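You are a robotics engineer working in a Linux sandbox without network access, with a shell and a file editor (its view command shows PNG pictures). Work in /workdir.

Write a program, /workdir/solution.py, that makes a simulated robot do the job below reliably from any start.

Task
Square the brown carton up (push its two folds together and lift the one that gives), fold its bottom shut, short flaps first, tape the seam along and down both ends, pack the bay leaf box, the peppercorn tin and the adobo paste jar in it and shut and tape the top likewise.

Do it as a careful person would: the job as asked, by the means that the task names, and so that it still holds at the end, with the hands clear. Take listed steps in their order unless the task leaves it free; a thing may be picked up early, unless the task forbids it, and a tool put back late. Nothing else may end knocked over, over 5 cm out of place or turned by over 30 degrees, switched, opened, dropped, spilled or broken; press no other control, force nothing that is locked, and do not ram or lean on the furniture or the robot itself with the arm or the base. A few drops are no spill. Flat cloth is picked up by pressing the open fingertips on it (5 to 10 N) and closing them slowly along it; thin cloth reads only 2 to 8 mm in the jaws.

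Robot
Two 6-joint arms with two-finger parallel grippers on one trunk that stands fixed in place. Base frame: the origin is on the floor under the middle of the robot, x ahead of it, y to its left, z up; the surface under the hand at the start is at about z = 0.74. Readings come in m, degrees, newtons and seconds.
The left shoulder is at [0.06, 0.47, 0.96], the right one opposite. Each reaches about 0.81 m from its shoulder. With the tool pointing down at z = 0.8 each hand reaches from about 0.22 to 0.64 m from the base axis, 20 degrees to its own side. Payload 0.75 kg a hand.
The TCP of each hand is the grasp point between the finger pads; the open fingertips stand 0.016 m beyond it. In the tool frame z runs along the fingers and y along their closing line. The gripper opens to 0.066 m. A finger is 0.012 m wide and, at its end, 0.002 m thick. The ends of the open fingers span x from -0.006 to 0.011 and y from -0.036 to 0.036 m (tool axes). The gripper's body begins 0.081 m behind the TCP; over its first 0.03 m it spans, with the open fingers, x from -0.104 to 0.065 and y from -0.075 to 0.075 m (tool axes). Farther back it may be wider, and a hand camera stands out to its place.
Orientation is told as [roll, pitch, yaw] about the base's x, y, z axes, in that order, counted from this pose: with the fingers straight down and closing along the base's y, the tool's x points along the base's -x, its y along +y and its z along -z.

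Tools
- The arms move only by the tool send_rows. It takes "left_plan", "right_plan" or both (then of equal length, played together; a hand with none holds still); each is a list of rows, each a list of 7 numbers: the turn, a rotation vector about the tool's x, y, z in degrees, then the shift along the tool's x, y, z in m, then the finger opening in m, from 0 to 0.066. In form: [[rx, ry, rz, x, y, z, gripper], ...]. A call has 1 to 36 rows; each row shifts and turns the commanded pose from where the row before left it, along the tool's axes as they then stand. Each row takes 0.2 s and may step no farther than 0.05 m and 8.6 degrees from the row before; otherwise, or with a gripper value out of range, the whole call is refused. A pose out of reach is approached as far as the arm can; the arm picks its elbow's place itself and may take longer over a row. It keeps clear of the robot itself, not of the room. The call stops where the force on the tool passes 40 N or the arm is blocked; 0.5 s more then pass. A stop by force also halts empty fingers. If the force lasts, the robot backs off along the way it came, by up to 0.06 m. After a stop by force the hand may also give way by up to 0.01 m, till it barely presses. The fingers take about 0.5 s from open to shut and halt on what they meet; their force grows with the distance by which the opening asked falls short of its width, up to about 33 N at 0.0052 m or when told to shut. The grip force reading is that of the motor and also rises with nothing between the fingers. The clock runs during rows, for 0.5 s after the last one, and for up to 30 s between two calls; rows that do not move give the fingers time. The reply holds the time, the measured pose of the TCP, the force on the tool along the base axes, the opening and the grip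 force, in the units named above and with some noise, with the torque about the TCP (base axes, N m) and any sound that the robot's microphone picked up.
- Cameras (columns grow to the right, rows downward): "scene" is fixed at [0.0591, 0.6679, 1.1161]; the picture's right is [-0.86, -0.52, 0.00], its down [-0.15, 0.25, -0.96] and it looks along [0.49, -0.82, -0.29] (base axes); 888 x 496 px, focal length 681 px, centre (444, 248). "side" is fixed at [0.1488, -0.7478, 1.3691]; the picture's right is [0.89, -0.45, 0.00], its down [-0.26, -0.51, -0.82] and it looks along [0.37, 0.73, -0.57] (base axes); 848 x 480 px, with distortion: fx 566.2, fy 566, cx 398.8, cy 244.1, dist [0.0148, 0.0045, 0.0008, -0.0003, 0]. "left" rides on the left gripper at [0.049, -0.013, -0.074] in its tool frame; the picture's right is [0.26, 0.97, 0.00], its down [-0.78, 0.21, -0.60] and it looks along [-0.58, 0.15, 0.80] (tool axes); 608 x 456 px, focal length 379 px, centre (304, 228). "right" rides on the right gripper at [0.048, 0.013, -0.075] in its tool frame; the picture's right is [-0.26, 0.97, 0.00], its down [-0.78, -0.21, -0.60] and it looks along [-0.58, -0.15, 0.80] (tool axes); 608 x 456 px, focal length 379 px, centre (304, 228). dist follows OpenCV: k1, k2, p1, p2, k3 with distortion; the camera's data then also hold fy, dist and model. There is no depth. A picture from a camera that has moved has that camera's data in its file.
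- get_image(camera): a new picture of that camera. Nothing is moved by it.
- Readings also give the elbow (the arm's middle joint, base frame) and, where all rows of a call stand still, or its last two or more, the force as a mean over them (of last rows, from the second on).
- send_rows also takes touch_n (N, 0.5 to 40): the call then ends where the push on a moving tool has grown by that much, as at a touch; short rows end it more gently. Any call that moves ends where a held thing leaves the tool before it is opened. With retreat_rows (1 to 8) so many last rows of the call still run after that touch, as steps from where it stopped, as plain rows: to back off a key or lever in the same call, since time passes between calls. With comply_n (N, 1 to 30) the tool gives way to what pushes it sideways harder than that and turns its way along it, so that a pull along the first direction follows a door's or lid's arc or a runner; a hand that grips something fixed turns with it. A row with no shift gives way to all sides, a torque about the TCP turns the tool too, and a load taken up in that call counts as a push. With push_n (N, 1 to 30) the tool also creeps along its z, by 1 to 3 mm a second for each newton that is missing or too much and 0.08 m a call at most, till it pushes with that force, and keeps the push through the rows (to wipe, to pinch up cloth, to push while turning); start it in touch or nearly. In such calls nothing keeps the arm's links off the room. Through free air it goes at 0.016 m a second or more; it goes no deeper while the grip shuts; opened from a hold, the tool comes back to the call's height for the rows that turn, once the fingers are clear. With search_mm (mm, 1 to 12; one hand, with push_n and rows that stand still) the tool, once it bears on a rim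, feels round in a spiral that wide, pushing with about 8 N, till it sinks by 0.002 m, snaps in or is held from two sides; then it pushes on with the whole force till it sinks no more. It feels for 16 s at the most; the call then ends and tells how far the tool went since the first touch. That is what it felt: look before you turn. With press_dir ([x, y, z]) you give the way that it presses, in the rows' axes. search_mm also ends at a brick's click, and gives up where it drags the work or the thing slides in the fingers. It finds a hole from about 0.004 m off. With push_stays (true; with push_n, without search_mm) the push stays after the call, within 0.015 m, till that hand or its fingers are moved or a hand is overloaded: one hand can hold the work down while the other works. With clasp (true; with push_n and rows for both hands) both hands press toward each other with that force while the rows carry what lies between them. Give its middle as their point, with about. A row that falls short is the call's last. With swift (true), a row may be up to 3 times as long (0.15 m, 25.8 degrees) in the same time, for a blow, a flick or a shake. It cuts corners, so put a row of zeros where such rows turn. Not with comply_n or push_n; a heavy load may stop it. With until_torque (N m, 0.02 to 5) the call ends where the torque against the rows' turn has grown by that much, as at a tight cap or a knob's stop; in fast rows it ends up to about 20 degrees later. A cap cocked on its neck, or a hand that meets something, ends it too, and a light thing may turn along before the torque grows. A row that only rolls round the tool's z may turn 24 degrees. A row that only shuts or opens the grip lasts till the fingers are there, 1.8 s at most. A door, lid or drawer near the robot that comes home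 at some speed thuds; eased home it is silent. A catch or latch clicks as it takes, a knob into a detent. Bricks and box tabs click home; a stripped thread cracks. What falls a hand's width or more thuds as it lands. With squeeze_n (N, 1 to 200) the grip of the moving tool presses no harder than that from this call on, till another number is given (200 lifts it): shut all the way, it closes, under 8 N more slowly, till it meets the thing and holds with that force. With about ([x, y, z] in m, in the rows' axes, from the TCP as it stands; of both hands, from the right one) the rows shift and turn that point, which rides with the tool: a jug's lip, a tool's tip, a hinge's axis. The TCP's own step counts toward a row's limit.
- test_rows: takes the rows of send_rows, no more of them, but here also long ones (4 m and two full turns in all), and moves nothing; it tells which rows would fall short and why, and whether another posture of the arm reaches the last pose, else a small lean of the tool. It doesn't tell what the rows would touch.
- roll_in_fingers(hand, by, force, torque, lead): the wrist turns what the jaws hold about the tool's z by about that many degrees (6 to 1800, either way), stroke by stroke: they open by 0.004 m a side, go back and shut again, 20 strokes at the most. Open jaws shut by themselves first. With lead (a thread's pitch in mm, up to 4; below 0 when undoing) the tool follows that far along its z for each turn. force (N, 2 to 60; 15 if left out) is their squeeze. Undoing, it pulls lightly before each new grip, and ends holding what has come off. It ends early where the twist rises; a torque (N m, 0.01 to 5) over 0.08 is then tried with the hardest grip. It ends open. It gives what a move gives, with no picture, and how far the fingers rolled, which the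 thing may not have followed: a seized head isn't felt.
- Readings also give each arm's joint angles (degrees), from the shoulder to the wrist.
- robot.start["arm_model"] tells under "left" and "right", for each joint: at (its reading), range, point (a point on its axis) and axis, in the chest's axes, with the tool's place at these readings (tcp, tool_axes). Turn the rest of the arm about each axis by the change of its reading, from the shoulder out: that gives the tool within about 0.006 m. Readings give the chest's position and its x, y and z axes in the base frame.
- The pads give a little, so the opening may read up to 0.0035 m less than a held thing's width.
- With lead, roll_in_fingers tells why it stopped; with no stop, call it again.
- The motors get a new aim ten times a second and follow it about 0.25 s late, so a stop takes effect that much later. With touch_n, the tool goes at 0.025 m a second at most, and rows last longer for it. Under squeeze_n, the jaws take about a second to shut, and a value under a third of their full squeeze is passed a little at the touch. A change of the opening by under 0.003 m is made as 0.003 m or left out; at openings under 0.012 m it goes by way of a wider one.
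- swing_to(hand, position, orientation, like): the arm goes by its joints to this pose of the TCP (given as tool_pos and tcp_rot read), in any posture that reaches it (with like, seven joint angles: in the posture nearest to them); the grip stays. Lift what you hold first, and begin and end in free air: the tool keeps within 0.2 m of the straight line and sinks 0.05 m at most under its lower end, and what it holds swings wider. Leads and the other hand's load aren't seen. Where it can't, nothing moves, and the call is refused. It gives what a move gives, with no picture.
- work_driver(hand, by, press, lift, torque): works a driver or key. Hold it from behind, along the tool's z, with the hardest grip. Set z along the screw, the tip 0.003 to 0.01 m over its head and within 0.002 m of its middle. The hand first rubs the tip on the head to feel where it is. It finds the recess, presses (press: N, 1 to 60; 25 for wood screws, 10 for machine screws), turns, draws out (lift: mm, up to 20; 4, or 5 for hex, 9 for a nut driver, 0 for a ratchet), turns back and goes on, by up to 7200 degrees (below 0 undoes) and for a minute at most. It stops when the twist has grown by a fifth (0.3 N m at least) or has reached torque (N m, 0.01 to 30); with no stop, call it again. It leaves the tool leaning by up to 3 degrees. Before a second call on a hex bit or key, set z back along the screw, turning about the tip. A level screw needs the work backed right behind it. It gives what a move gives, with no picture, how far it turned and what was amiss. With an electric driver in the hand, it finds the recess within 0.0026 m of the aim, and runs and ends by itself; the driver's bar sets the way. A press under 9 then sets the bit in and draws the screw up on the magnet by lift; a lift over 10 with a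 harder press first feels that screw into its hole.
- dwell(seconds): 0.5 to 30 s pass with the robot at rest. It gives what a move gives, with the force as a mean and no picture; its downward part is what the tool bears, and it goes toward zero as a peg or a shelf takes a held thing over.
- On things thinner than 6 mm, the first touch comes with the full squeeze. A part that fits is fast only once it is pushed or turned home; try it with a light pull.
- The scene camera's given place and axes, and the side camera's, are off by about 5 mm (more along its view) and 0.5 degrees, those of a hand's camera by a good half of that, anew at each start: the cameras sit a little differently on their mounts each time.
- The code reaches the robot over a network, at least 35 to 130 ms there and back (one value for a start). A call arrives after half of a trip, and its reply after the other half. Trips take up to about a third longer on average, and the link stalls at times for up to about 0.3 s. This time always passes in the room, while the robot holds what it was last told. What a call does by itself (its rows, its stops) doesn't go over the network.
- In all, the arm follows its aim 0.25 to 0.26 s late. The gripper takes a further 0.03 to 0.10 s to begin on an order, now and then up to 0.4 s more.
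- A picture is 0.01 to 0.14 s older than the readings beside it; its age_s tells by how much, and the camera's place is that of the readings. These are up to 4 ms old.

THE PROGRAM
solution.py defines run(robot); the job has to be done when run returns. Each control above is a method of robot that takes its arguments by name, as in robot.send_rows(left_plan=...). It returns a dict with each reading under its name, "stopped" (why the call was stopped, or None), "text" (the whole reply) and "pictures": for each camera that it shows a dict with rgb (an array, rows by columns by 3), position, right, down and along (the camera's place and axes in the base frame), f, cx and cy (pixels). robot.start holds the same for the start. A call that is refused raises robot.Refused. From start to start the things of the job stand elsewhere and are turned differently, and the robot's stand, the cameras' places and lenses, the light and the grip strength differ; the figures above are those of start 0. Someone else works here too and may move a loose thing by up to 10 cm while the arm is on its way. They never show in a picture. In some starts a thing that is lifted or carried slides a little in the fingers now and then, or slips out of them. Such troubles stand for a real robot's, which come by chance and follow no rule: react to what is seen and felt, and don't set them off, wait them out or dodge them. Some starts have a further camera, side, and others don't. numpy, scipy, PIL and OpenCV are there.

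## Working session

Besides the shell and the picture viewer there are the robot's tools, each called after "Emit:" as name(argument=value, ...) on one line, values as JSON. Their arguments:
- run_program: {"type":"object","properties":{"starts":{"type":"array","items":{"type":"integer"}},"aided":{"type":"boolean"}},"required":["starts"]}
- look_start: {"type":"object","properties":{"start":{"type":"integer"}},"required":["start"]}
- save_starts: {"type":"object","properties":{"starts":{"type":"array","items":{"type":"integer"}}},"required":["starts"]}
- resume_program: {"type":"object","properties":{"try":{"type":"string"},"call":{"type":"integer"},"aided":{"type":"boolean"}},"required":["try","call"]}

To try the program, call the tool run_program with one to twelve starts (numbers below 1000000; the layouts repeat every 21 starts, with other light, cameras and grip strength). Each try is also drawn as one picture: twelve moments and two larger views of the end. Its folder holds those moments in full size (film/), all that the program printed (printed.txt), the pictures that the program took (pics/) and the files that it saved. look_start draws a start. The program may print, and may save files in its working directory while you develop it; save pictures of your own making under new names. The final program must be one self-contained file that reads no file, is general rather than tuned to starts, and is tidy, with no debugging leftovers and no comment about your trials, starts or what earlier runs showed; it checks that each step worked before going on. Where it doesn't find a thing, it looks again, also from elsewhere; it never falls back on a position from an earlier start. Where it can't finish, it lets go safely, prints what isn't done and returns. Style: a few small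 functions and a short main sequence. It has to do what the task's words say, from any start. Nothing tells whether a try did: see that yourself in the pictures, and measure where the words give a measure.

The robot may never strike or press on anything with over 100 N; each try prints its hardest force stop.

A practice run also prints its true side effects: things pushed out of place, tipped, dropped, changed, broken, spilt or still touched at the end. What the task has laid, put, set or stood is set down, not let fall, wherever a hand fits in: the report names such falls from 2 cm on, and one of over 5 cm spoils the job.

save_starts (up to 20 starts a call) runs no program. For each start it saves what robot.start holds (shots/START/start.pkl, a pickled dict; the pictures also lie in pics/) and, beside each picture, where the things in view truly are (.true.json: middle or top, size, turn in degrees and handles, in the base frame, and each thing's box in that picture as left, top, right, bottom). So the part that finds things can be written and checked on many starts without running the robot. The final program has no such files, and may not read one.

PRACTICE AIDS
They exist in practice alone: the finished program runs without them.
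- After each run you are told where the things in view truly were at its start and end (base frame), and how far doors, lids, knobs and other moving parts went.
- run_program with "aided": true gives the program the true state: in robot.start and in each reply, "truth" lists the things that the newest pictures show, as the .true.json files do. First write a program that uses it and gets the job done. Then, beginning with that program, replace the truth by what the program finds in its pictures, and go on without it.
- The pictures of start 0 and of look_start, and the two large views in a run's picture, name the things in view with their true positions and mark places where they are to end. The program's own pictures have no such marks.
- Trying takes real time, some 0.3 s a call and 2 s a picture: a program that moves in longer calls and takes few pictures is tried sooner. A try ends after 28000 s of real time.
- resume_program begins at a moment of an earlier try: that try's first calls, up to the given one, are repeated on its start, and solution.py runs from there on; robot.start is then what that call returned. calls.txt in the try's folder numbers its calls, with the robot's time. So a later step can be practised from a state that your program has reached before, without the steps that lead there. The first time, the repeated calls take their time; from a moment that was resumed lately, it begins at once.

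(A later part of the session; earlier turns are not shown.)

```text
truly, at the end (base frame, m): brown carton middle [0.485, -0.195, 0.792], turned -102.0 degrees; bay leaf box middle [0.372, -0.217, 0.765], turned -12.0 degrees; brown carton inside top [0.41, -0.179, 0.748], turned -102.0 degrees; peppercorn tin middle [0.372, -0.125, 0.768], turned -31.0 degrees; adobo paste jar middle [0.462, -0.141, 0.768], turned 130.0 degrees; brown carton left top flap middle [0.426, -0.107, 0.839], turned to 90.0 degrees (shut 90.0, open 0.0); red tape gun middle [0.549, -0.638, 0.769], turned 4.0 degrees; brown carton back top flap middle [0.372, -0.172, 0.843], turned to 90.3 degrees (shut 90.0, open 0.0); brown carton front top flap middle [0.448, -0.187, 0.843], turned to 90.3 degrees (shut 90.0, open 0.0); brown carton left wall middle [0.433, -0.07, 0.792], turned to 89.5 degrees (shut 90.0, open 0.0); brown carton back wall middle [0.335, -0.164, 0.792], turned to 90.5 degrees (shut 90.0, open 0.0); brown carton right top flap middle [0.394, -0.251, 0.839], turned to 90.0 degrees (shut 90.0, open 0.0); brown carton left bottom flap middle [0.426, -0.107, 0.745], turned to 89.7 degrees (shut 90.0, open 0.0); brown carton back bottom flap middle [0.372, -0.172, 0.742], turned to 90.0 degrees (shut 90.0, open 0.0); brown carton right wall middle [0.386, -0.289, 0.792], turned to 89.5 degrees (shut 90.0, open 0.0); brown carton front bottom flap middle [0.448, -0.187, 0.742], turned to 90.0 degrees (shut 90.0, open 0.0)
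truly, parts that move: brown carton front bottom flap turns from 90 (shut) to 0 (open) degrees: 0 at the start, 0 to 90.3 on the way, 90 at the end; brown carton back bottom flap turns from 90 (shut) to 0 (open) degrees: 0 at the start, 0 to 90.3 on the way, 90 at the end; brown carton left bottom flap turns from 90 (shut) to 0 (open) degrees: 0 at the start, 0 to 116.5 on the way, 89.7 at the end; brown carton back wall turns from 90 (shut) to 0 (open) degrees: 178 at the start, 45 to 178 on the way, 90.5 at the end; brown carton left wall turns from 90 (shut) to 0 (open) degrees: 2 at the start, 2 to 135 on the way, 89.5 at the end; brown carton right bottom flap turns from 90 (shut) to 0 (open) degrees: -0 at the start, -0 to 111.5 on the way, 89.7 at the end; brown carton right wall turns from 90 (shut) to 0 (open) degrees: 2 at the start, 2 to 135 on the way, 89.5 at the end; brown carton front top flap turns from 90 (shut) to 0 (open) degrees: 0 at the start, -2.2 to 90.3 on the way, 90.3 at the end
The carton is packed, and taped below and above.

start 499: the program ran to its end; ended at 1328 s after 754 calls; force stops 0; side effects: none; picture: runs/089_start499/film.png
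truly, at the start (base frame, m): brown carton middle [0.332, -0.168, 0.742], turned -100.0 degrees; bay leaf box middle [0.492, 0.084, 0.762], turned -115.0 degrees; brown carton inside top [0.288, -0.16, 0.818], turned -100.0 degrees; peppercorn tin middle [0.422, 0.122, 0.764], turned -119.0 degrees; adobo paste jar middle [0.352, 0.161, 0.764], turned -119.0 degrees; pink tray middle [0.422, 0.122, 0.747], turned -119.0 degrees; brown carton left wall middle [0.338, -0.133, 0.748], turned to 2.0 degrees (shut 90.0, open 0.0); brown carton left top flap middle [0.421, -0.148, 0.748], turned to 0.0 degrees (shut 90.0, open 0.0); brown carton front top flap middle [0.419, -0.183, 0.742], turned to 0.0 degrees (shut 90.0, open 0.0); brown carton back wall middle [0.305, -0.315, 0.751], turned to 178.0 degrees (shut 90.0, open 0.0); brown carton back top flap middle [0.393, -0.331, 0.751], turned to 0.0 degrees (shut 90.0, open 0.0); brown carton left bottom flap middle [0.254, -0.118, 0.748], turned to 0.0 degrees (shut 90.0, open 0.0); brown carton front bottom flap middle [0.244, -0.152, 0.742], turned to 0.0 degrees (shut 90.0, open 0.0); brown carton back bottom flap middle [0.218, -0.3, 0.751], turned to 0.0 degrees (shut 90.0, open 0.0); leaflet middle [0.622, -0.263, 0.873], turned -80.0 degrees
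truly, at the end (base frame, m): brown carton middle [0.462, -0.195, 0.792], turned -100.0 degrees; bay leaf box middle [0.349, -0.225, 0.765], turned 170.0 degrees; brown carton inside top [0.386, -0.181, 0.748], turned -100.0 degrees; peppercorn tin middle [0.346, -0.134, 0.768], turned 54.0 degrees; adobo paste jar middle [0.434, -0.144, 0.768], turned -123.0 degrees; brown carton left top flap middle [0.4, -0.109, 0.839], turned to 90.0 degrees (shut 90.0, open 0.0); red tape gun middle [0.329, -0.596, 0.769], turned 9.0 degrees; brown carton back top flap middle [0.348, -0.175, 0.843], turned to 90.3 degrees (shut 90.0, open 0.0); brown carton front top flap middle [0.424, -0.188, 0.843], turned to 90.3 degrees (shut 90.0, open 0.0); brown carton left wall middle [0.406, -0.072, 0.792], turned to 89.6 degrees (shut 90.0, open 0.0); brown carton back wall middle [0.311, -0.168, 0.792], turned to 90.4 degrees (shut 90.0, open 0.0); brown carton right top flap middle [0.373, -0.254, 0.839], turned to 90.0 degrees (shut 90.0, open 0.0); brown carton right wall middle [0.366, -0.292, 0.792], turned to 89.6 degrees (shut 90.0, open 0.0); brown carton left bottom flap middle [0.4, -0.109, 0.745], turned to 89.7 degrees (shut 90.0, open 0.0); brown carton back bottom flap middle [0.348, -0.175, 0.742], turned to 90.0 degrees (shut 90.0, open 0.0); pink tray middle [0.422, 0.122, 0.747], turned -119.0 degrees
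truly, parts that move: brown carton left wall turns from 90 (shut) to 0 (open) degrees: 2 at the start, 2 to 135 on the way, 89.6 at the end; brown carton left top flap turns from 90 (shut) to 0 (open) degrees: 0 at the start, 0 to 113 on the way, 90 at the end; brown carton front top flap turns from 90 (shut) to 0 (open) degrees: 0 at the start, -2.5 to 90.3 on the way, 90.3 at the end; brown carton back wall turns from 90 (shut) to 0 (open) degrees: 178 at the start, 45 to 178 on the way, 90.4 at the end; brown carton back top flap turns from 90 (shut) to 0 (open) degrees: 0 at the start, -0.6 to 90.3 on the way, 90.3 at the end; brown carton left bottom flap turns from 90 (shut) to 0 (open) degrees: 0 at the start, 0 to 120.3 on the way, 89.7 at the end; brown carton front bottom flap turns from 90 (shut) to 0 (open) degrees: 0 at the start, 0 to 90.3 on the way, 90 at the end; brown carton back bottom flap turns from 90 (shut) to 0 (open) degrees: 0 at the start, 0 to 90.3 on the way, 90 at the end
The carton is packed, and taped below and above.

start 500: the program ran to its end; ended at 1429 s after 786 calls; force stops 0; side effects: none; picture: runs/089_start500/film.png
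truly, at the start (base frame, m): brown carton middle [0.327, -0.218, 0.742], turned -91.0 degrees; bay leaf box middle [0.367, 0.028, 0.762], turned -171.0 degrees; brown carton inside top [0.283, -0.217, 0.818], turned -91.0 degrees; peppercorn tin middle [0.36, 0.108, 0.764], turned -175.0 degrees; adobo paste jar middle [0.353, 0.187, 0.764], turned -175.0 degrees; pink tray middle [0.36, 0.108, 0.747], turned -175.0 degrees; brown carton back top flap middle [0.413, -0.37, 0.751], turned to 0.0 degrees (shut 90.0, open 0.0); brown carton back wall middle [0.324, -0.368, 0.751], turned to 178.0 degrees (shut 90.0, open 0.0); brown carton left wall middle [0.328, -0.183, 0.748], turned to 2.0 degrees (shut 90.0, open 0.0); brown carton left top flap middle [0.413, -0.185, 0.748], turned to 0.0 degrees (shut 90.0, open 0.0); brown carton front top flap middle [0.416, -0.22, 0.742], turned to 0.0 degrees (shut 90.0, open 0.0); brown carton left bottom flap middle [0.243, -0.181, 0.748], turned to 0.0 degrees (shut 90.0, open 0.0); brown carton back bottom flap middle [0.235, -0.366, 0.751], turned to 0.0 degrees (shut 90.0, open 0.0); leaflet middle [0.652, -0.249, 0.873], turned -88.0 degrees; brown carton front bottom flap middle [0.238, -0.216, 0.742], turned to 0.0 degrees (shut 90.0, open 0.0); red tape gun middle [0.346, -0.595, 0.769], turned 15.0 degrees
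truly, at the end (base frame, m): brown carton middle [0.489, -0.191, 0.792], turned -101.0 degrees; bay leaf box middle [0.376, -0.22, 0.765], turned -11.0 degrees; brown carton inside top [0.414, -0.177, 0.748], turned -101.0 degrees; peppercorn tin middle [0.374, -0.13, 0.768], turned -69.0 degrees; adobo paste jar middle [0.455, -0.144, 0.768], turned 149.0 degrees; red tape gun middle [0.347, -0.592, 0.769], turned 14.0 degrees; brown carton left top flap middle [0.427, -0.105, 0.839], turned to 90.0 degrees (shut 90.0, open 0.0); brown carton back top flap middle [0.375, -0.171, 0.843], turned to 90.3 degrees (shut 90.0, open 0.0); brown carton front top flap middle [0.452, -0.184, 0.843], turned to 90.3 degrees (shut 90.0, open 0.0); brown carton left wall middle [0.434, -0.067, 0.792], turned to 89.5 degrees (shut 90.0, open 0.0); brown carton back wall middle [0.338, -0.164, 0.792], turned to 90.5 degrees (shut 90.0, open 0.0); brown carton right top flap middle [0.4, -0.25, 0.839], turned to 90.0 degrees (shut 90.0, open 0.0); brown carton right wall middle [0.393, -0.287, 0.792], turned to 89.5 degrees (shut 90.0, open 0.0); brown carton left bottom flap middle [0.427, -0.105, 0.745], turned to 89.7 degrees (shut 90.0, open 0.0); pink tray middle [0.36, 0.108, 0.747], turned -175.0 degrees; brown carton back bottom flap middle [0.375, -0.171, 0.742], turned to 90.0 degrees (shut 90.0, open 0.0)
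truly, parts that move: brown carton back top flap turns from 90 (shut) to 0 (open) degrees: 0 at the start, 0 to 90.3 on the way, 90.3 at the end; brown carton back wall turns from 90 (shut) to 0 (open) degrees: 178 at the start, 45 to 178 on the way, 90.5 at the end; brown carton left wall turns from 90 (shut) to 0 (open) degrees: 2 at the start, 2 to 135 on the way, 89.5 at the end; brown carton left top flap turns from 90 (shut) to 0 (open) degrees: 0 at the start, 0 to 113.2 on the way, 90 at the end; brown carton front top flap turns from 90 (shut) to 0 (open) degrees: 0 at the start, -2.1 to 90.3 on the way, 90.3 at the end; brown carton left bottom flap turns from 90 (shut) to 0 (open) degrees: 0 at the start, 0 to 122.1 on the way, 89.7 at the end; brown carton back bottom flap turns from 90 (shut) to 0 (open) degrees: 0 at the start, 0 to 90.3 on the way, 90 at the end; brown carton front bottom flap turns from 90 (shut) to 0 (open) degrees: 0 at the start, 0 to 90.5 on the way, 90 at the end
The carton is packed, and taped below and above.

start 505: the program ran to its end; ended at 1440 s after 770 calls; force stops 0; side effects: none; picture: runs/089_start505/film.png
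truly, at the start (base frame, m): brown carton middle [0.482, -0.207, 0.742], turned -95.0 degrees; bay leaf box middle [0.541, 0.039, 0.762], turned -163.0 degrees; brown carton inside top [0.438, -0.203, 0.818], turned -95.0 degrees; peppercorn tin middle [0.523, 0.117, 0.764], turned -167.0 degrees; adobo paste jar middle [0.506, 0.196, 0.764], turned -167.0 degrees; brown carton back bottom flap middle [0.38, -0.348, 0.751], turned to 0.0 degrees (shut 90.0, open 0.0); brown carton back wall middle [0.469, -0.356, 0.751], turned to 178.0 degrees (shut 90.0, open 0.0); brown carton front bottom flap middle [0.394, -0.199, 0.742], turned to 0.0 degrees (shut 90.0, open 0.0); brown carton left bottom flap middle [0.401, -0.164, 0.748], turned to 0.0 degrees (shut 90.0, open 0.0); brown carton left wall middle [0.485, -0.172, 0.748], turned to 2.0 degrees (shut 90.0, open 0.0); brown carton back top flap middle [0.557, -0.364, 0.751], turned to 0.0 degrees (shut 90.0, open 0.0); brown carton front top flap middle [0.571, -0.215, 0.742], turned to 0.0 degrees (shut 90.0, open 0.0); brown carton left top flap middle [0.57, -0.179, 0.748], turned to 0.0 degrees (shut 90.0, open 0.0); leaflet middle [0.738, -0.278, 0.873], turned -105.0 degrees; pink tray middle [0.523, 0.117, 0.747], turned -167.0 degrees; red tape gun middle [0.48, -0.641, 0.769], turned 1.0 degrees
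truly, at the end (base frame, m): brown carton middle [0.482, -0.197, 0.792], turned -103.0 degrees; bay leaf box middle [0.367, -0.226, 0.765], turned -12.0 degrees; brown carton inside top [0.407, -0.181, 0.748], turned -103.0 degrees; peppercorn tin middle [0.368, -0.132, 0.768], turned 8.0 degrees; adobo paste jar middle [0.459, -0.159, 0.767], turned 146.0 degrees; brown carton left top flap middle [0.423, -0.109, 0.839], turned to 90.0 degrees (shut 90.0, open 0.0); red tape gun middle [0.484, -0.64, 0.769], turned 1.0 degrees; brown carton back top flap middle [0.369, -0.173, 0.843], turned to 90.3 degrees (shut 90.0, open 0.0); brown carton front top flap middle [0.444, -0.189, 0.843], turned to 90.3 degrees (shut 90.0, open 0.0); brown carton left wall middle [0.431, -0.072, 0.792], turned to 89.6 degrees (shut 90.0, open 0.0); brown carton back wall middle [0.331, -0.165, 0.792], turned to 90.4 degrees (shut 90.0, open 0.0); brown carton right top flap middle [0.39, -0.253, 0.839], turned to 90.0 degrees (shut 90.0, open 0.0); brown carton left bottom flap middle [0.423, -0.109, 0.745], turned to 89.7 degrees (shut 90.0, open 0.0); brown carton back bottom flap middle [0.369, -0.173, 0.742], turned to 90.0 degrees (shut 90.0, open 0.0); brown carton right wall middle [0.382, -0.29, 0.792], turned to 89.6 degrees (shut 90.0, open 0.0); brown carton front bottom flap middle [0.444, -0.189, 0.742], turned to 90.0 degrees (shut 90.0, open 0.0)
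truly, parts that move: brown carton back bottom flap turns from 90 (shut) to 0 (open) degrees: 0 at the start, 0 to 90.3 on the way, 90 at the end; brown carton back wall turns from 90 (shut) to 0 (open) degrees: 178 at the start, 45 to 178 on the way, 90.4 at the end; brown carton front bottom flap turns from 90 (shut) to 0 (open) degrees: 0 at the start, 0 to 90.3 on the way, 90 at the end; brown carton left bottom flap turns from 90 (shut) to 0 (open) degrees: 0 at the start, 0 to 117.5 on the way, 89.7 at the end; brown carton left wall turns from 90 (shut) to 0 (open) degrees: 2 at the start, 2 to 135 on the way, 89.6 at the end; brown carton back top flap turns from 90 (shut) to 0 (open) degrees: 0 at the start, -0.6 to 90.3 on the way, 90.3 at the end; brown carton front top flap turns from 90 (shut) to 0 (open) degrees: 0 at the start, -2.7 to 90.3 on the way, 90.3 at the end; brown carton left top flap turns from 90 (shut) to 0 (open) degrees: 0 at the start, 0 to 114.4 on the way, 90 at the end
The carton is packed, and taped below and above.

start 513: the program ran to its end; ended at 1430 s after 803 calls; force stops 0; side effects: none; picture: runs/089_start513/film.png
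truly, at the start (base frame, m): brown carton middle [0.45, -0.248, 0.742], turned -82.0 degrees; bay leaf box middle [0.448, 0.02, 0.762], turned 112.0 degrees; brown carton inside top [0.406, -0.254, 0.818], turned -82.0 degrees; peppercorn tin middle [0.524, 0.044, 0.764], turned 108.0 degrees; adobo paste jar middle [0.6, 0.068, 0.764], turned 108.0 degrees; brown carton front bottom flap middle [0.362, -0.259, 0.742], turned to 0.0 degrees (shut 90.0, open 0.0); brown carton left bottom flap middle [0.361, -0.224, 0.748], turned to 0.0 degrees (shut 90.0, open 0.0); brown carton back bottom flap middle [0.382, -0.408, 0.751], turned to 0.0 degrees (shut 90.0, open 0.0); brown carton left wall middle [0.446, -0.213, 0.748], turned to 2.0 degrees (shut 90.0, open 0.0); brown carton back wall middle [0.47, -0.396, 0.751], turned to 178.0 degrees (shut 90.0, open 0.0); brown carton right bottom flap middle [0.39, -0.442, 0.744], turned to -0.0 degrees (shut 90.0, open 0.0); brown carton right wall middle [0.474, -0.431, 0.744], turned to 2.0 degrees (shut 90.0, open 0.0); brown carton left top flap middle [0.53, -0.202, 0.748], turned to 0.0 degrees (shut 90.0, open 0.0); brown carton front top flap middle [0.538, -0.236, 0.742], turned to 0.0 degrees (shut 90.0, open 0.0); brown carton back top flap middle [0.558, -0.385, 0.751], turned to 0.0 degrees (shut 90.0, open 0.0); brown carton right top flap middle [0.559, -0.42, 0.744], turned to -0.0 degrees (shut 90.0, open 0.0)
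truly, at the end (base frame, m): brown carton middle [0.475, -0.219, 0.792], turned -101.0 degrees; bay leaf box middle [0.362, -0.245, 0.765], turned -10.0 degrees; brown carton inside top [0.399, -0.205, 0.748], turned -101.0 degrees; peppercorn tin middle [0.364, -0.156, 0.768], turned -125.0 degrees; adobo paste jar middle [0.446, -0.168, 0.768], turned 66.0 degrees; red tape gun middle [0.456, -0.591, 0.769], turned 5.0 degrees; brown carton left top flap middle [0.413, -0.133, 0.839], turned to 90.0 degrees (shut 90.0, open 0.0); brown carton back top flap middle [0.361, -0.198, 0.843], turned to 90.3 degrees (shut 90.0, open 0.0); brown carton left wall middle [0.42, -0.095, 0.792], turned to 89.7 degrees (shut 90.0, open 0.0); brown carton right top flap middle [0.386, -0.278, 0.839], turned to 90.0 degrees (shut 90.0, open 0.0); brown carton front top flap middle [0.437, -0.212, 0.843], turned to 90.3 degrees (shut 90.0, open 0.0); brown carton right wall middle [0.378, -0.315, 0.792], turned to 89.7 degrees (shut 90.0, open 0.0); brown carton back wall middle [0.324, -0.191, 0.792], turned to 90.3 degrees (shut 90.0, open 0.0); brown carton left bottom flap middle [0.413, -0.133, 0.745], turned to 89.7 degrees (shut 90.0, open 0.0); brown carton right bottom flap middle [0.386, -0.278, 0.745], turned to 89.7 degrees (shut 90.0, open 0.0); brown carton back bottom flap middle [0.361, -0.198, 0.742], turned to 90.0 degrees (shut 90.0, open 0.0)
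truly, parts that move: brown carton front bottom flap turns from 90 (shut) to 0 (open) degrees: 0 at the start, -1.3 to 90.3 on the way, 90 at the end; brown carton left bottom flap turns from 90 (shut) to 0 (open) degrees: 0 at the start, 0 to 120.3 on the way, 89.7 at the end; brown carton back bottom flap turns from 90 (shut) to 0 (open) degrees: 0 at the start, -1 to 90.3 on the way, 90 at the end; brown carton left wall turns from 90 (shut) to 0 (open) degrees: 2 at the start, 2 to 135 on the way, 89.7 at the end; brown carton back wall turns from 90 (shut) to 0 (open) degrees: 178 at the start, 45 to 178 on the way, 90.3 at the end; brown carton right bottom flap turns from 90 (shut) to 0 (open) degrees: -0 at the start, -0 to 114.4 on the way, 89.7 at the end; brown carton right wall turns from 90 (shut) to 0 (open) degrees: 2 at the start, 2 to 135 on the way, 89.7 at the end; brown carton left top flap turns from 90 (shut) to 0 (open) degrees: 0 at the start, 0 to 118.2 on the way, 90 at the end
The carton is packed, and taped below and above.

start 519: the program ran to its end; ended at 1374 s after 778 calls; force stops 0; side effects: none; picture: runs/089_start519/film.png
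truly, at the start (base frame, m): brown carton middle [0.464, -0.248, 0.742], turned -87.0 degrees; bay leaf box middle [0.511, 0.006, 0.762], turned -178.0 degrees; brown carton inside top [0.42, -0.25, 0.818], turned -87.0 degrees; peppercorn tin middle [0.515, 0.086, 0.764], turned 178.0 degrees; adobo paste jar middle [0.518, 0.166, 0.764], turned 178.0 degrees; pink tray middle [0.515, 0.086, 0.747], turned 178.0 degrees; brown carton back wall middle [0.472, -0.397, 0.751], turned to 178.0 degrees (shut 90.0, open 0.0); brown carton back bottom flap middle [0.383, -0.402, 0.751], turned to 0.0 degrees (shut 90.0, open 0.0); brown carton right wall middle [0.474, -0.433, 0.744], turned to 2.0 degrees (shut 90.0, open 0.0); brown carton right bottom flap middle [0.389, -0.437, 0.744], turned to -0.0 degrees (shut 90.0, open 0.0); brown carton front bottom flap middle [0.376, -0.252, 0.742], turned to 0.0 degrees (shut 90.0, open 0.0); brown carton left wall middle [0.462, -0.213, 0.748], turned to 2.0 degrees (shut 90.0, open 0.0); brown carton back top flap middle [0.561, -0.393, 0.751], turned to 0.0 degrees (shut 90.0, open 0.0); brown carton left bottom flap middle [0.378, -0.217, 0.748], turned to 0.0 degrees (shut 90.0, open 0.0); brown carton right top flap middle [0.559, -0.428, 0.744], turned to -0.0 degrees (shut 90.0, open 0.0); brown carton front top flap middle [0.553, -0.243, 0.742], turned to 0.0 degrees (shut 90.0, open 0.0)
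truly, at the end (base frame, m): brown carton middle [0.492, -0.195, 0.792], turned -103.0 degrees; bay leaf box middle [0.379, -0.217, 0.765], turned -13.0 degrees; brown carton inside top [0.418, -0.178, 0.748], turned -103.0 degrees; peppercorn tin middle [0.38, -0.124, 0.768], turned -32.0 degrees; adobo paste jar middle [0.472, -0.142, 0.768], turned 131.0 degrees; red tape gun middle [0.555, -0.644, 0.769], turned 4.0 degrees; brown carton left top flap middle [0.434, -0.106, 0.839], turned to 90.0 degrees (shut 90.0, open 0.0); brown carton back top flap middle [0.38, -0.17, 0.843], turned to 90.3 degrees (shut 90.0, open 0.0); brown carton left wall middle [0.443, -0.069, 0.792], turned to 89.6 degrees (shut 90.0, open 0.0); brown carton front top flap middle [0.455, -0.186, 0.843], turned to 90.3 degrees (shut 90.0, open 0.0); brown carton back wall middle [0.342, -0.161, 0.792], turned to 90.4 degrees (shut 90.0, open 0.0); brown carton right top flap middle [0.401, -0.25, 0.839], turned to 90.0 degrees (shut 90.0, open 0.0); brown carton left bottom flap middle [0.434, -0.106, 0.745], turned to 89.7 degrees (shut 90.0, open 0.0); brown carton back bottom flap middle [0.38, -0.17, 0.742], turned to 90.0 degrees (shut 90.0, open 0.0); pink tray middle [0.516, 0.088, 0.747], turned 178.0 degrees; brown carton right wall middle [0.392, -0.287, 0.792], turned to 89.6 degrees (shut 90.0, open 0.0)
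truly, parts that move: brown carton back wall turns from 90 (shut) to 0 (open) degrees: 178 at the start, 45 to 178 on the way, 90.4 at the end; brown carton back bottom flap turns from 90 (shut) to 0 (open) degrees: 0 at the start, -0.6 to 90.3 on the way, 90 at the end; brown carton right wall turns from 90 (shut) to 0 (open) degrees: 2 at the start, 2 to 135 on the way, 89.6 at the end; brown carton right bottom flap turns from 90 (shut) to 0 (open) degrees: -0 at the start, -0 to 116.7 on the way, 89.7 at the end; brown carton front bottom flap turns from 90 (shut) to 0 (open) degrees: 0 at the start, -0.4 to 90.3 on the way, 90 at the end; brown carton left wall turns from 90 (shut) to 0 (open) degrees: 2 at the start, 2 to 135 on the way, 89.6 at the end; brown carton back top flap turns from 90 (shut) to 0 (open) degrees: 0 at the start, -0.4 to 90.3 on the way, 90.3 at the end; brown carton left bottom flap turns from 90 (shut) to 0 (open) degrees: 0 at the start, 0 to 126.7 on the way, 89.7 at the end
The carton is packed, and taped below and above.

start 526: the program ran to its end; ended at 1517 s after 802 calls; force stops 0; side effects: none; picture: runs/089_start526/film.png
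truly, at the start (base frame, m): brown carton middle [0.482, -0.207, 0.742], turned -95.0 degrees; bay leaf box middle [0.541, 0.039, 0.762], turned -163.0 degrees; brown carton inside top [0.438, -0.203, 0.818], turned -95.0 degrees; peppercorn tin middle [0.523, 0.117, 0.764], turned -167.0 degrees; adobo paste jar middle [0.506, 0.196, 0.764], turned -167.0 degrees; brown carton front bottom flap middle [0.394, -0.199, 0.742], turned to 0.0 degrees (shut 90.0, open 0.0); brown carton left bottom flap middle [0.401, -0.164, 0.748], turned to 0.0 degrees (shut 90.0, open 0.0); brown carton left wall middle [0.485, -0.172, 0.748], turned to 2.0 degrees (shut 90.0, open 0.0); brown carton back bottom flap middle [0.38, -0.348, 0.751], turned to 0.0 degrees (shut 90.0, open 0.0); brown carton back wall middle [0.469, -0.356, 0.751], turned to 178.0 degrees (shut 90.0, open 0.0); brown carton right bottom flap middle [0.381, -0.383, 0.744], turned to -0.0 degrees (shut 90.0, open 0.0); brown carton right wall middle [0.465, -0.391, 0.744], turned to 2.0 degrees (shut 90.0, open 0.0); brown carton front top flap middle [0.571, -0.215, 0.742], turned to 0.0 degrees (shut 90.0, open 0.0); brown carton left top flap middle [0.57, -0.179, 0.748], turned to 0.0 degrees (shut 90.0, open 0.0); brown carton back top flap middle [0.557, -0.364, 0.751], turned to 0.0 degrees (shut 90.0, open 0.0); brown carton right top flap middle [0.55, -0.398, 0.744], turned to -0.0 degrees (shut 90.0, open 0.0)
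truly, at the end (base frame, m): brown carton middle [0.483, -0.196, 0.792], turned -101.0 degrees; bay leaf box middle [0.371, -0.224, 0.765], turned -8.0 degrees; brown carton inside top [0.408, -0.182, 0.748], turned -101.0 degrees; peppercorn tin middle [0.372, -0.134, 0.768], turned -24.0 degrees; adobo paste jar middle [0.454, -0.151, 0.768], turned 147.0 degrees; red tape gun middle [0.483, -0.641, 0.769], turned 1.0 degrees; brown carton left top flap middle [0.421, -0.11, 0.839], turned to 90.0 degrees (shut 90.0, open 0.0); brown carton back top flap middle [0.369, -0.175, 0.843], turned to 90.3 degrees (shut 90.0, open 0.0); brown carton front top flap middle [0.445, -0.189, 0.843], turned to 90.3 degrees (shut 90.0, open 0.0); brown carton left wall middle [0.428, -0.072, 0.792], turned to 89.7 degrees (shut 90.0, open 0.0); brown carton back wall middle [0.332, -0.168, 0.792], turned to 90.3 degrees (shut 90.0, open 0.0); brown carton right top flap middle [0.393, -0.254, 0.839], turned to 90.0 degrees (shut 90.0, open 0.0); brown carton left bottom flap middle [0.421, -0.11, 0.745], turned to 89.7 degrees (shut 90.0, open 0.0); brown carton right wall middle [0.386, -0.292, 0.792], turned to 89.7 degrees (shut 90.0, open 0.0); brown carton back bottom flap middle [0.369, -0.175, 0.742], turned to 90.0 degrees (shut 90.0, open 0.0); brown carton front bottom flap middle [0.445, -0.189, 0.742], turned to 90.0 degrees (shut 90.0, open 0.0)
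truly, parts that move: brown carton front bottom flap turns from 90 (shut) to 0 (open) degrees: 0 at the start, 0 to 90.3 on the way, 90 at the end; brown carton left bottom flap turns from 90 (shut) to 0 (open) degrees: 0 at the start, 0 to 117.5 on the way, 89.7 at the end; brown carton left wall turns from 90 (shut) to 0 (open) degrees: 2 at the start, 2 to 135 on the way, 89.7 at the end; brown carton back bottom flap turns from 90 (shut) to 0 (open) degrees: 0 at the start, 0 to 90.4 on the way, 90 at the end; brown carton back wall turns from 90 (shut) to 0 (open) degrees: 178 at the start, 45 to 178 on the way, 90.3 at the end; brown carton right bottom flap turns from 90 (shut) to 0 (open) degrees: -0 at the start, -0 to 114.1 on the way, 89.7 at the end; brown carton right wall turns from 90 (shut) to 0 (open) degrees: 2 at the start, 2 to 135 on the way, 89.7 at the end; brown carton front top flap turns from 90 (shut) to 0 (open) degrees: 0 at the start, -3 to 90.3 on the way, 90.3 at the end
The carton is packed, and taped below and above.
```

```bash
cd /workdir && ./lq 089 'TROUBLE|FAILED|SWING|MOVED|tape gaps' 170 12
```

```text
== 488
    MOVED brown carton [0.338, -0.145, 0.742] [0.391, -0.117, 0.742] -60.0 -96.0 0 calls 83 84
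    tape gaps 0.0 0.0
    tape gaps 0.0 0.0
    tape gaps 0.0 0.0
    tape gaps 0.0 0.0
== 489
    tape gaps 0.0 0.0
    tape gaps 0.0 0.0
    tape gaps 0.0 0.0
    tape gaps 0.0 0.0
== 490
    MOVED brown carton [0.467, -0.159, 0.742] [0.4, -0.124, 0.742] -123.0 -77.0 0 calls 64 65
    tape gaps 0.0 0.0
    tape gaps 0.0 0.0
TROUBLE the adobo paste jar has moved @ ['<lambda>', 'pack', 'pack_one', 'close_on', 'hover_over']
    MOVED peppercorn tin [0.495, -0.261, 0.784] [0.457, -0.226, 0.775] -110.0 -110.0 10 calls 566 567
    tape gaps 0.0 0.0
    tape gaps 0.0 0.0
== 491
    MOVED brown carton [0.38, -0.188, 0.742] [0.352, -0.178, 0.742] -95.0 -80.0 0 calls 93 94
    tape gaps 0.0 0.0
    tape gaps 0.0 0.0
    tape gaps 0.0 0.0
    tape gaps 0.0 0.0
== 497
    MOVED brown carton [0.382, -0.213, 0.742] [0.409, -0.199, 0.742] -72.0 -89.0 0 calls 92 93
TROUBLE the tape gun has moved @ ['tape_end', 'fetch_gun', 'take_gun', 'hover_over']
    tape gaps 0.0 0.0
    tape gaps 0.0 0.0
    tape gaps 0.0 0.0
    tape gaps 0.0 0.0
== 498
    tape gaps 0.0 0.0
    tape gaps 0.0 0.0
    tape gaps 0.0 0.0
    tape gaps 0.0 0.0
== 499
    tape gaps 0.0 0.0
    tape gaps 0.0 0.0
    SWING left
    tape gaps 0.0 0.0
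    tape gaps 0.0 0.0
== 500
    MOVED brown carton [0.409, -0.182, 0.742] [0.418, -0.175, 0.742] -86.0 -97.0 0 calls 92 93
    tape gaps 0.0 0.0
    tape gaps 0.0 0.0
TROUBLE stopped in row 3 (right hand): the held thing left the tool; the commanded pose is now the measured one @ ['tape_end', 'lay_gun', 'lay_gun_down', 'go', 'move']
    tape gaps 0.0 0.0
    tape gaps 0.0 0.0
== 505
    tape gaps 0.0 0.0
    tape gaps 0.0 0.0
TROUBLE the peppercorn tin has moved @ ['<lambda>', 'pack', 'pack_one', 'close_on', 'hover_over']
    tape gaps 0.0 0.0
    tape gaps 0.0 0.0
== 513
    tape gaps 0.0 0.0
    tape gaps 0.0 0.0
    MOVED brown carton [0.319, -0.255, 0.792] [0.324, -0.251, 0.792] 88.0 88.0 90 calls 416 440
TROUBLE the peppercorn tin has moved @ ['<lambda>', 'pack', 'pack_one', 'close_on', 'hover_over']
TROUBLE stopped in row 8 (right hand): the held thing left the tool; the commanded pose is now the measured one @ ['<lambda>', 'pack', 'pack_one', 'lift_up', 'one', 'move
    MOVED bay leaf box [0.459, -0.163, 0.765] [0.465, -0.164, 0.765] 169.0 168.0 0 calls 642 643
    tape gaps 0.0 0.0
    tape gaps 0.0 0.0
== 519
    tape gaps 0.0 0.0
    tape gaps 0.0 0.0
    tape gaps 0.0 0.0
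    tape gaps 0.0 0.0
== 526
    tape gaps 0.0 0.0
    tape gaps 0.0 0.0
TROUBLE the peppercorn tin has moved @ ['<lambda>', 'pack', 'pack_one', 'close_on', 'hover_over']
    tape gaps 0.0 0.0
    tape gaps 0.0 0.0
```

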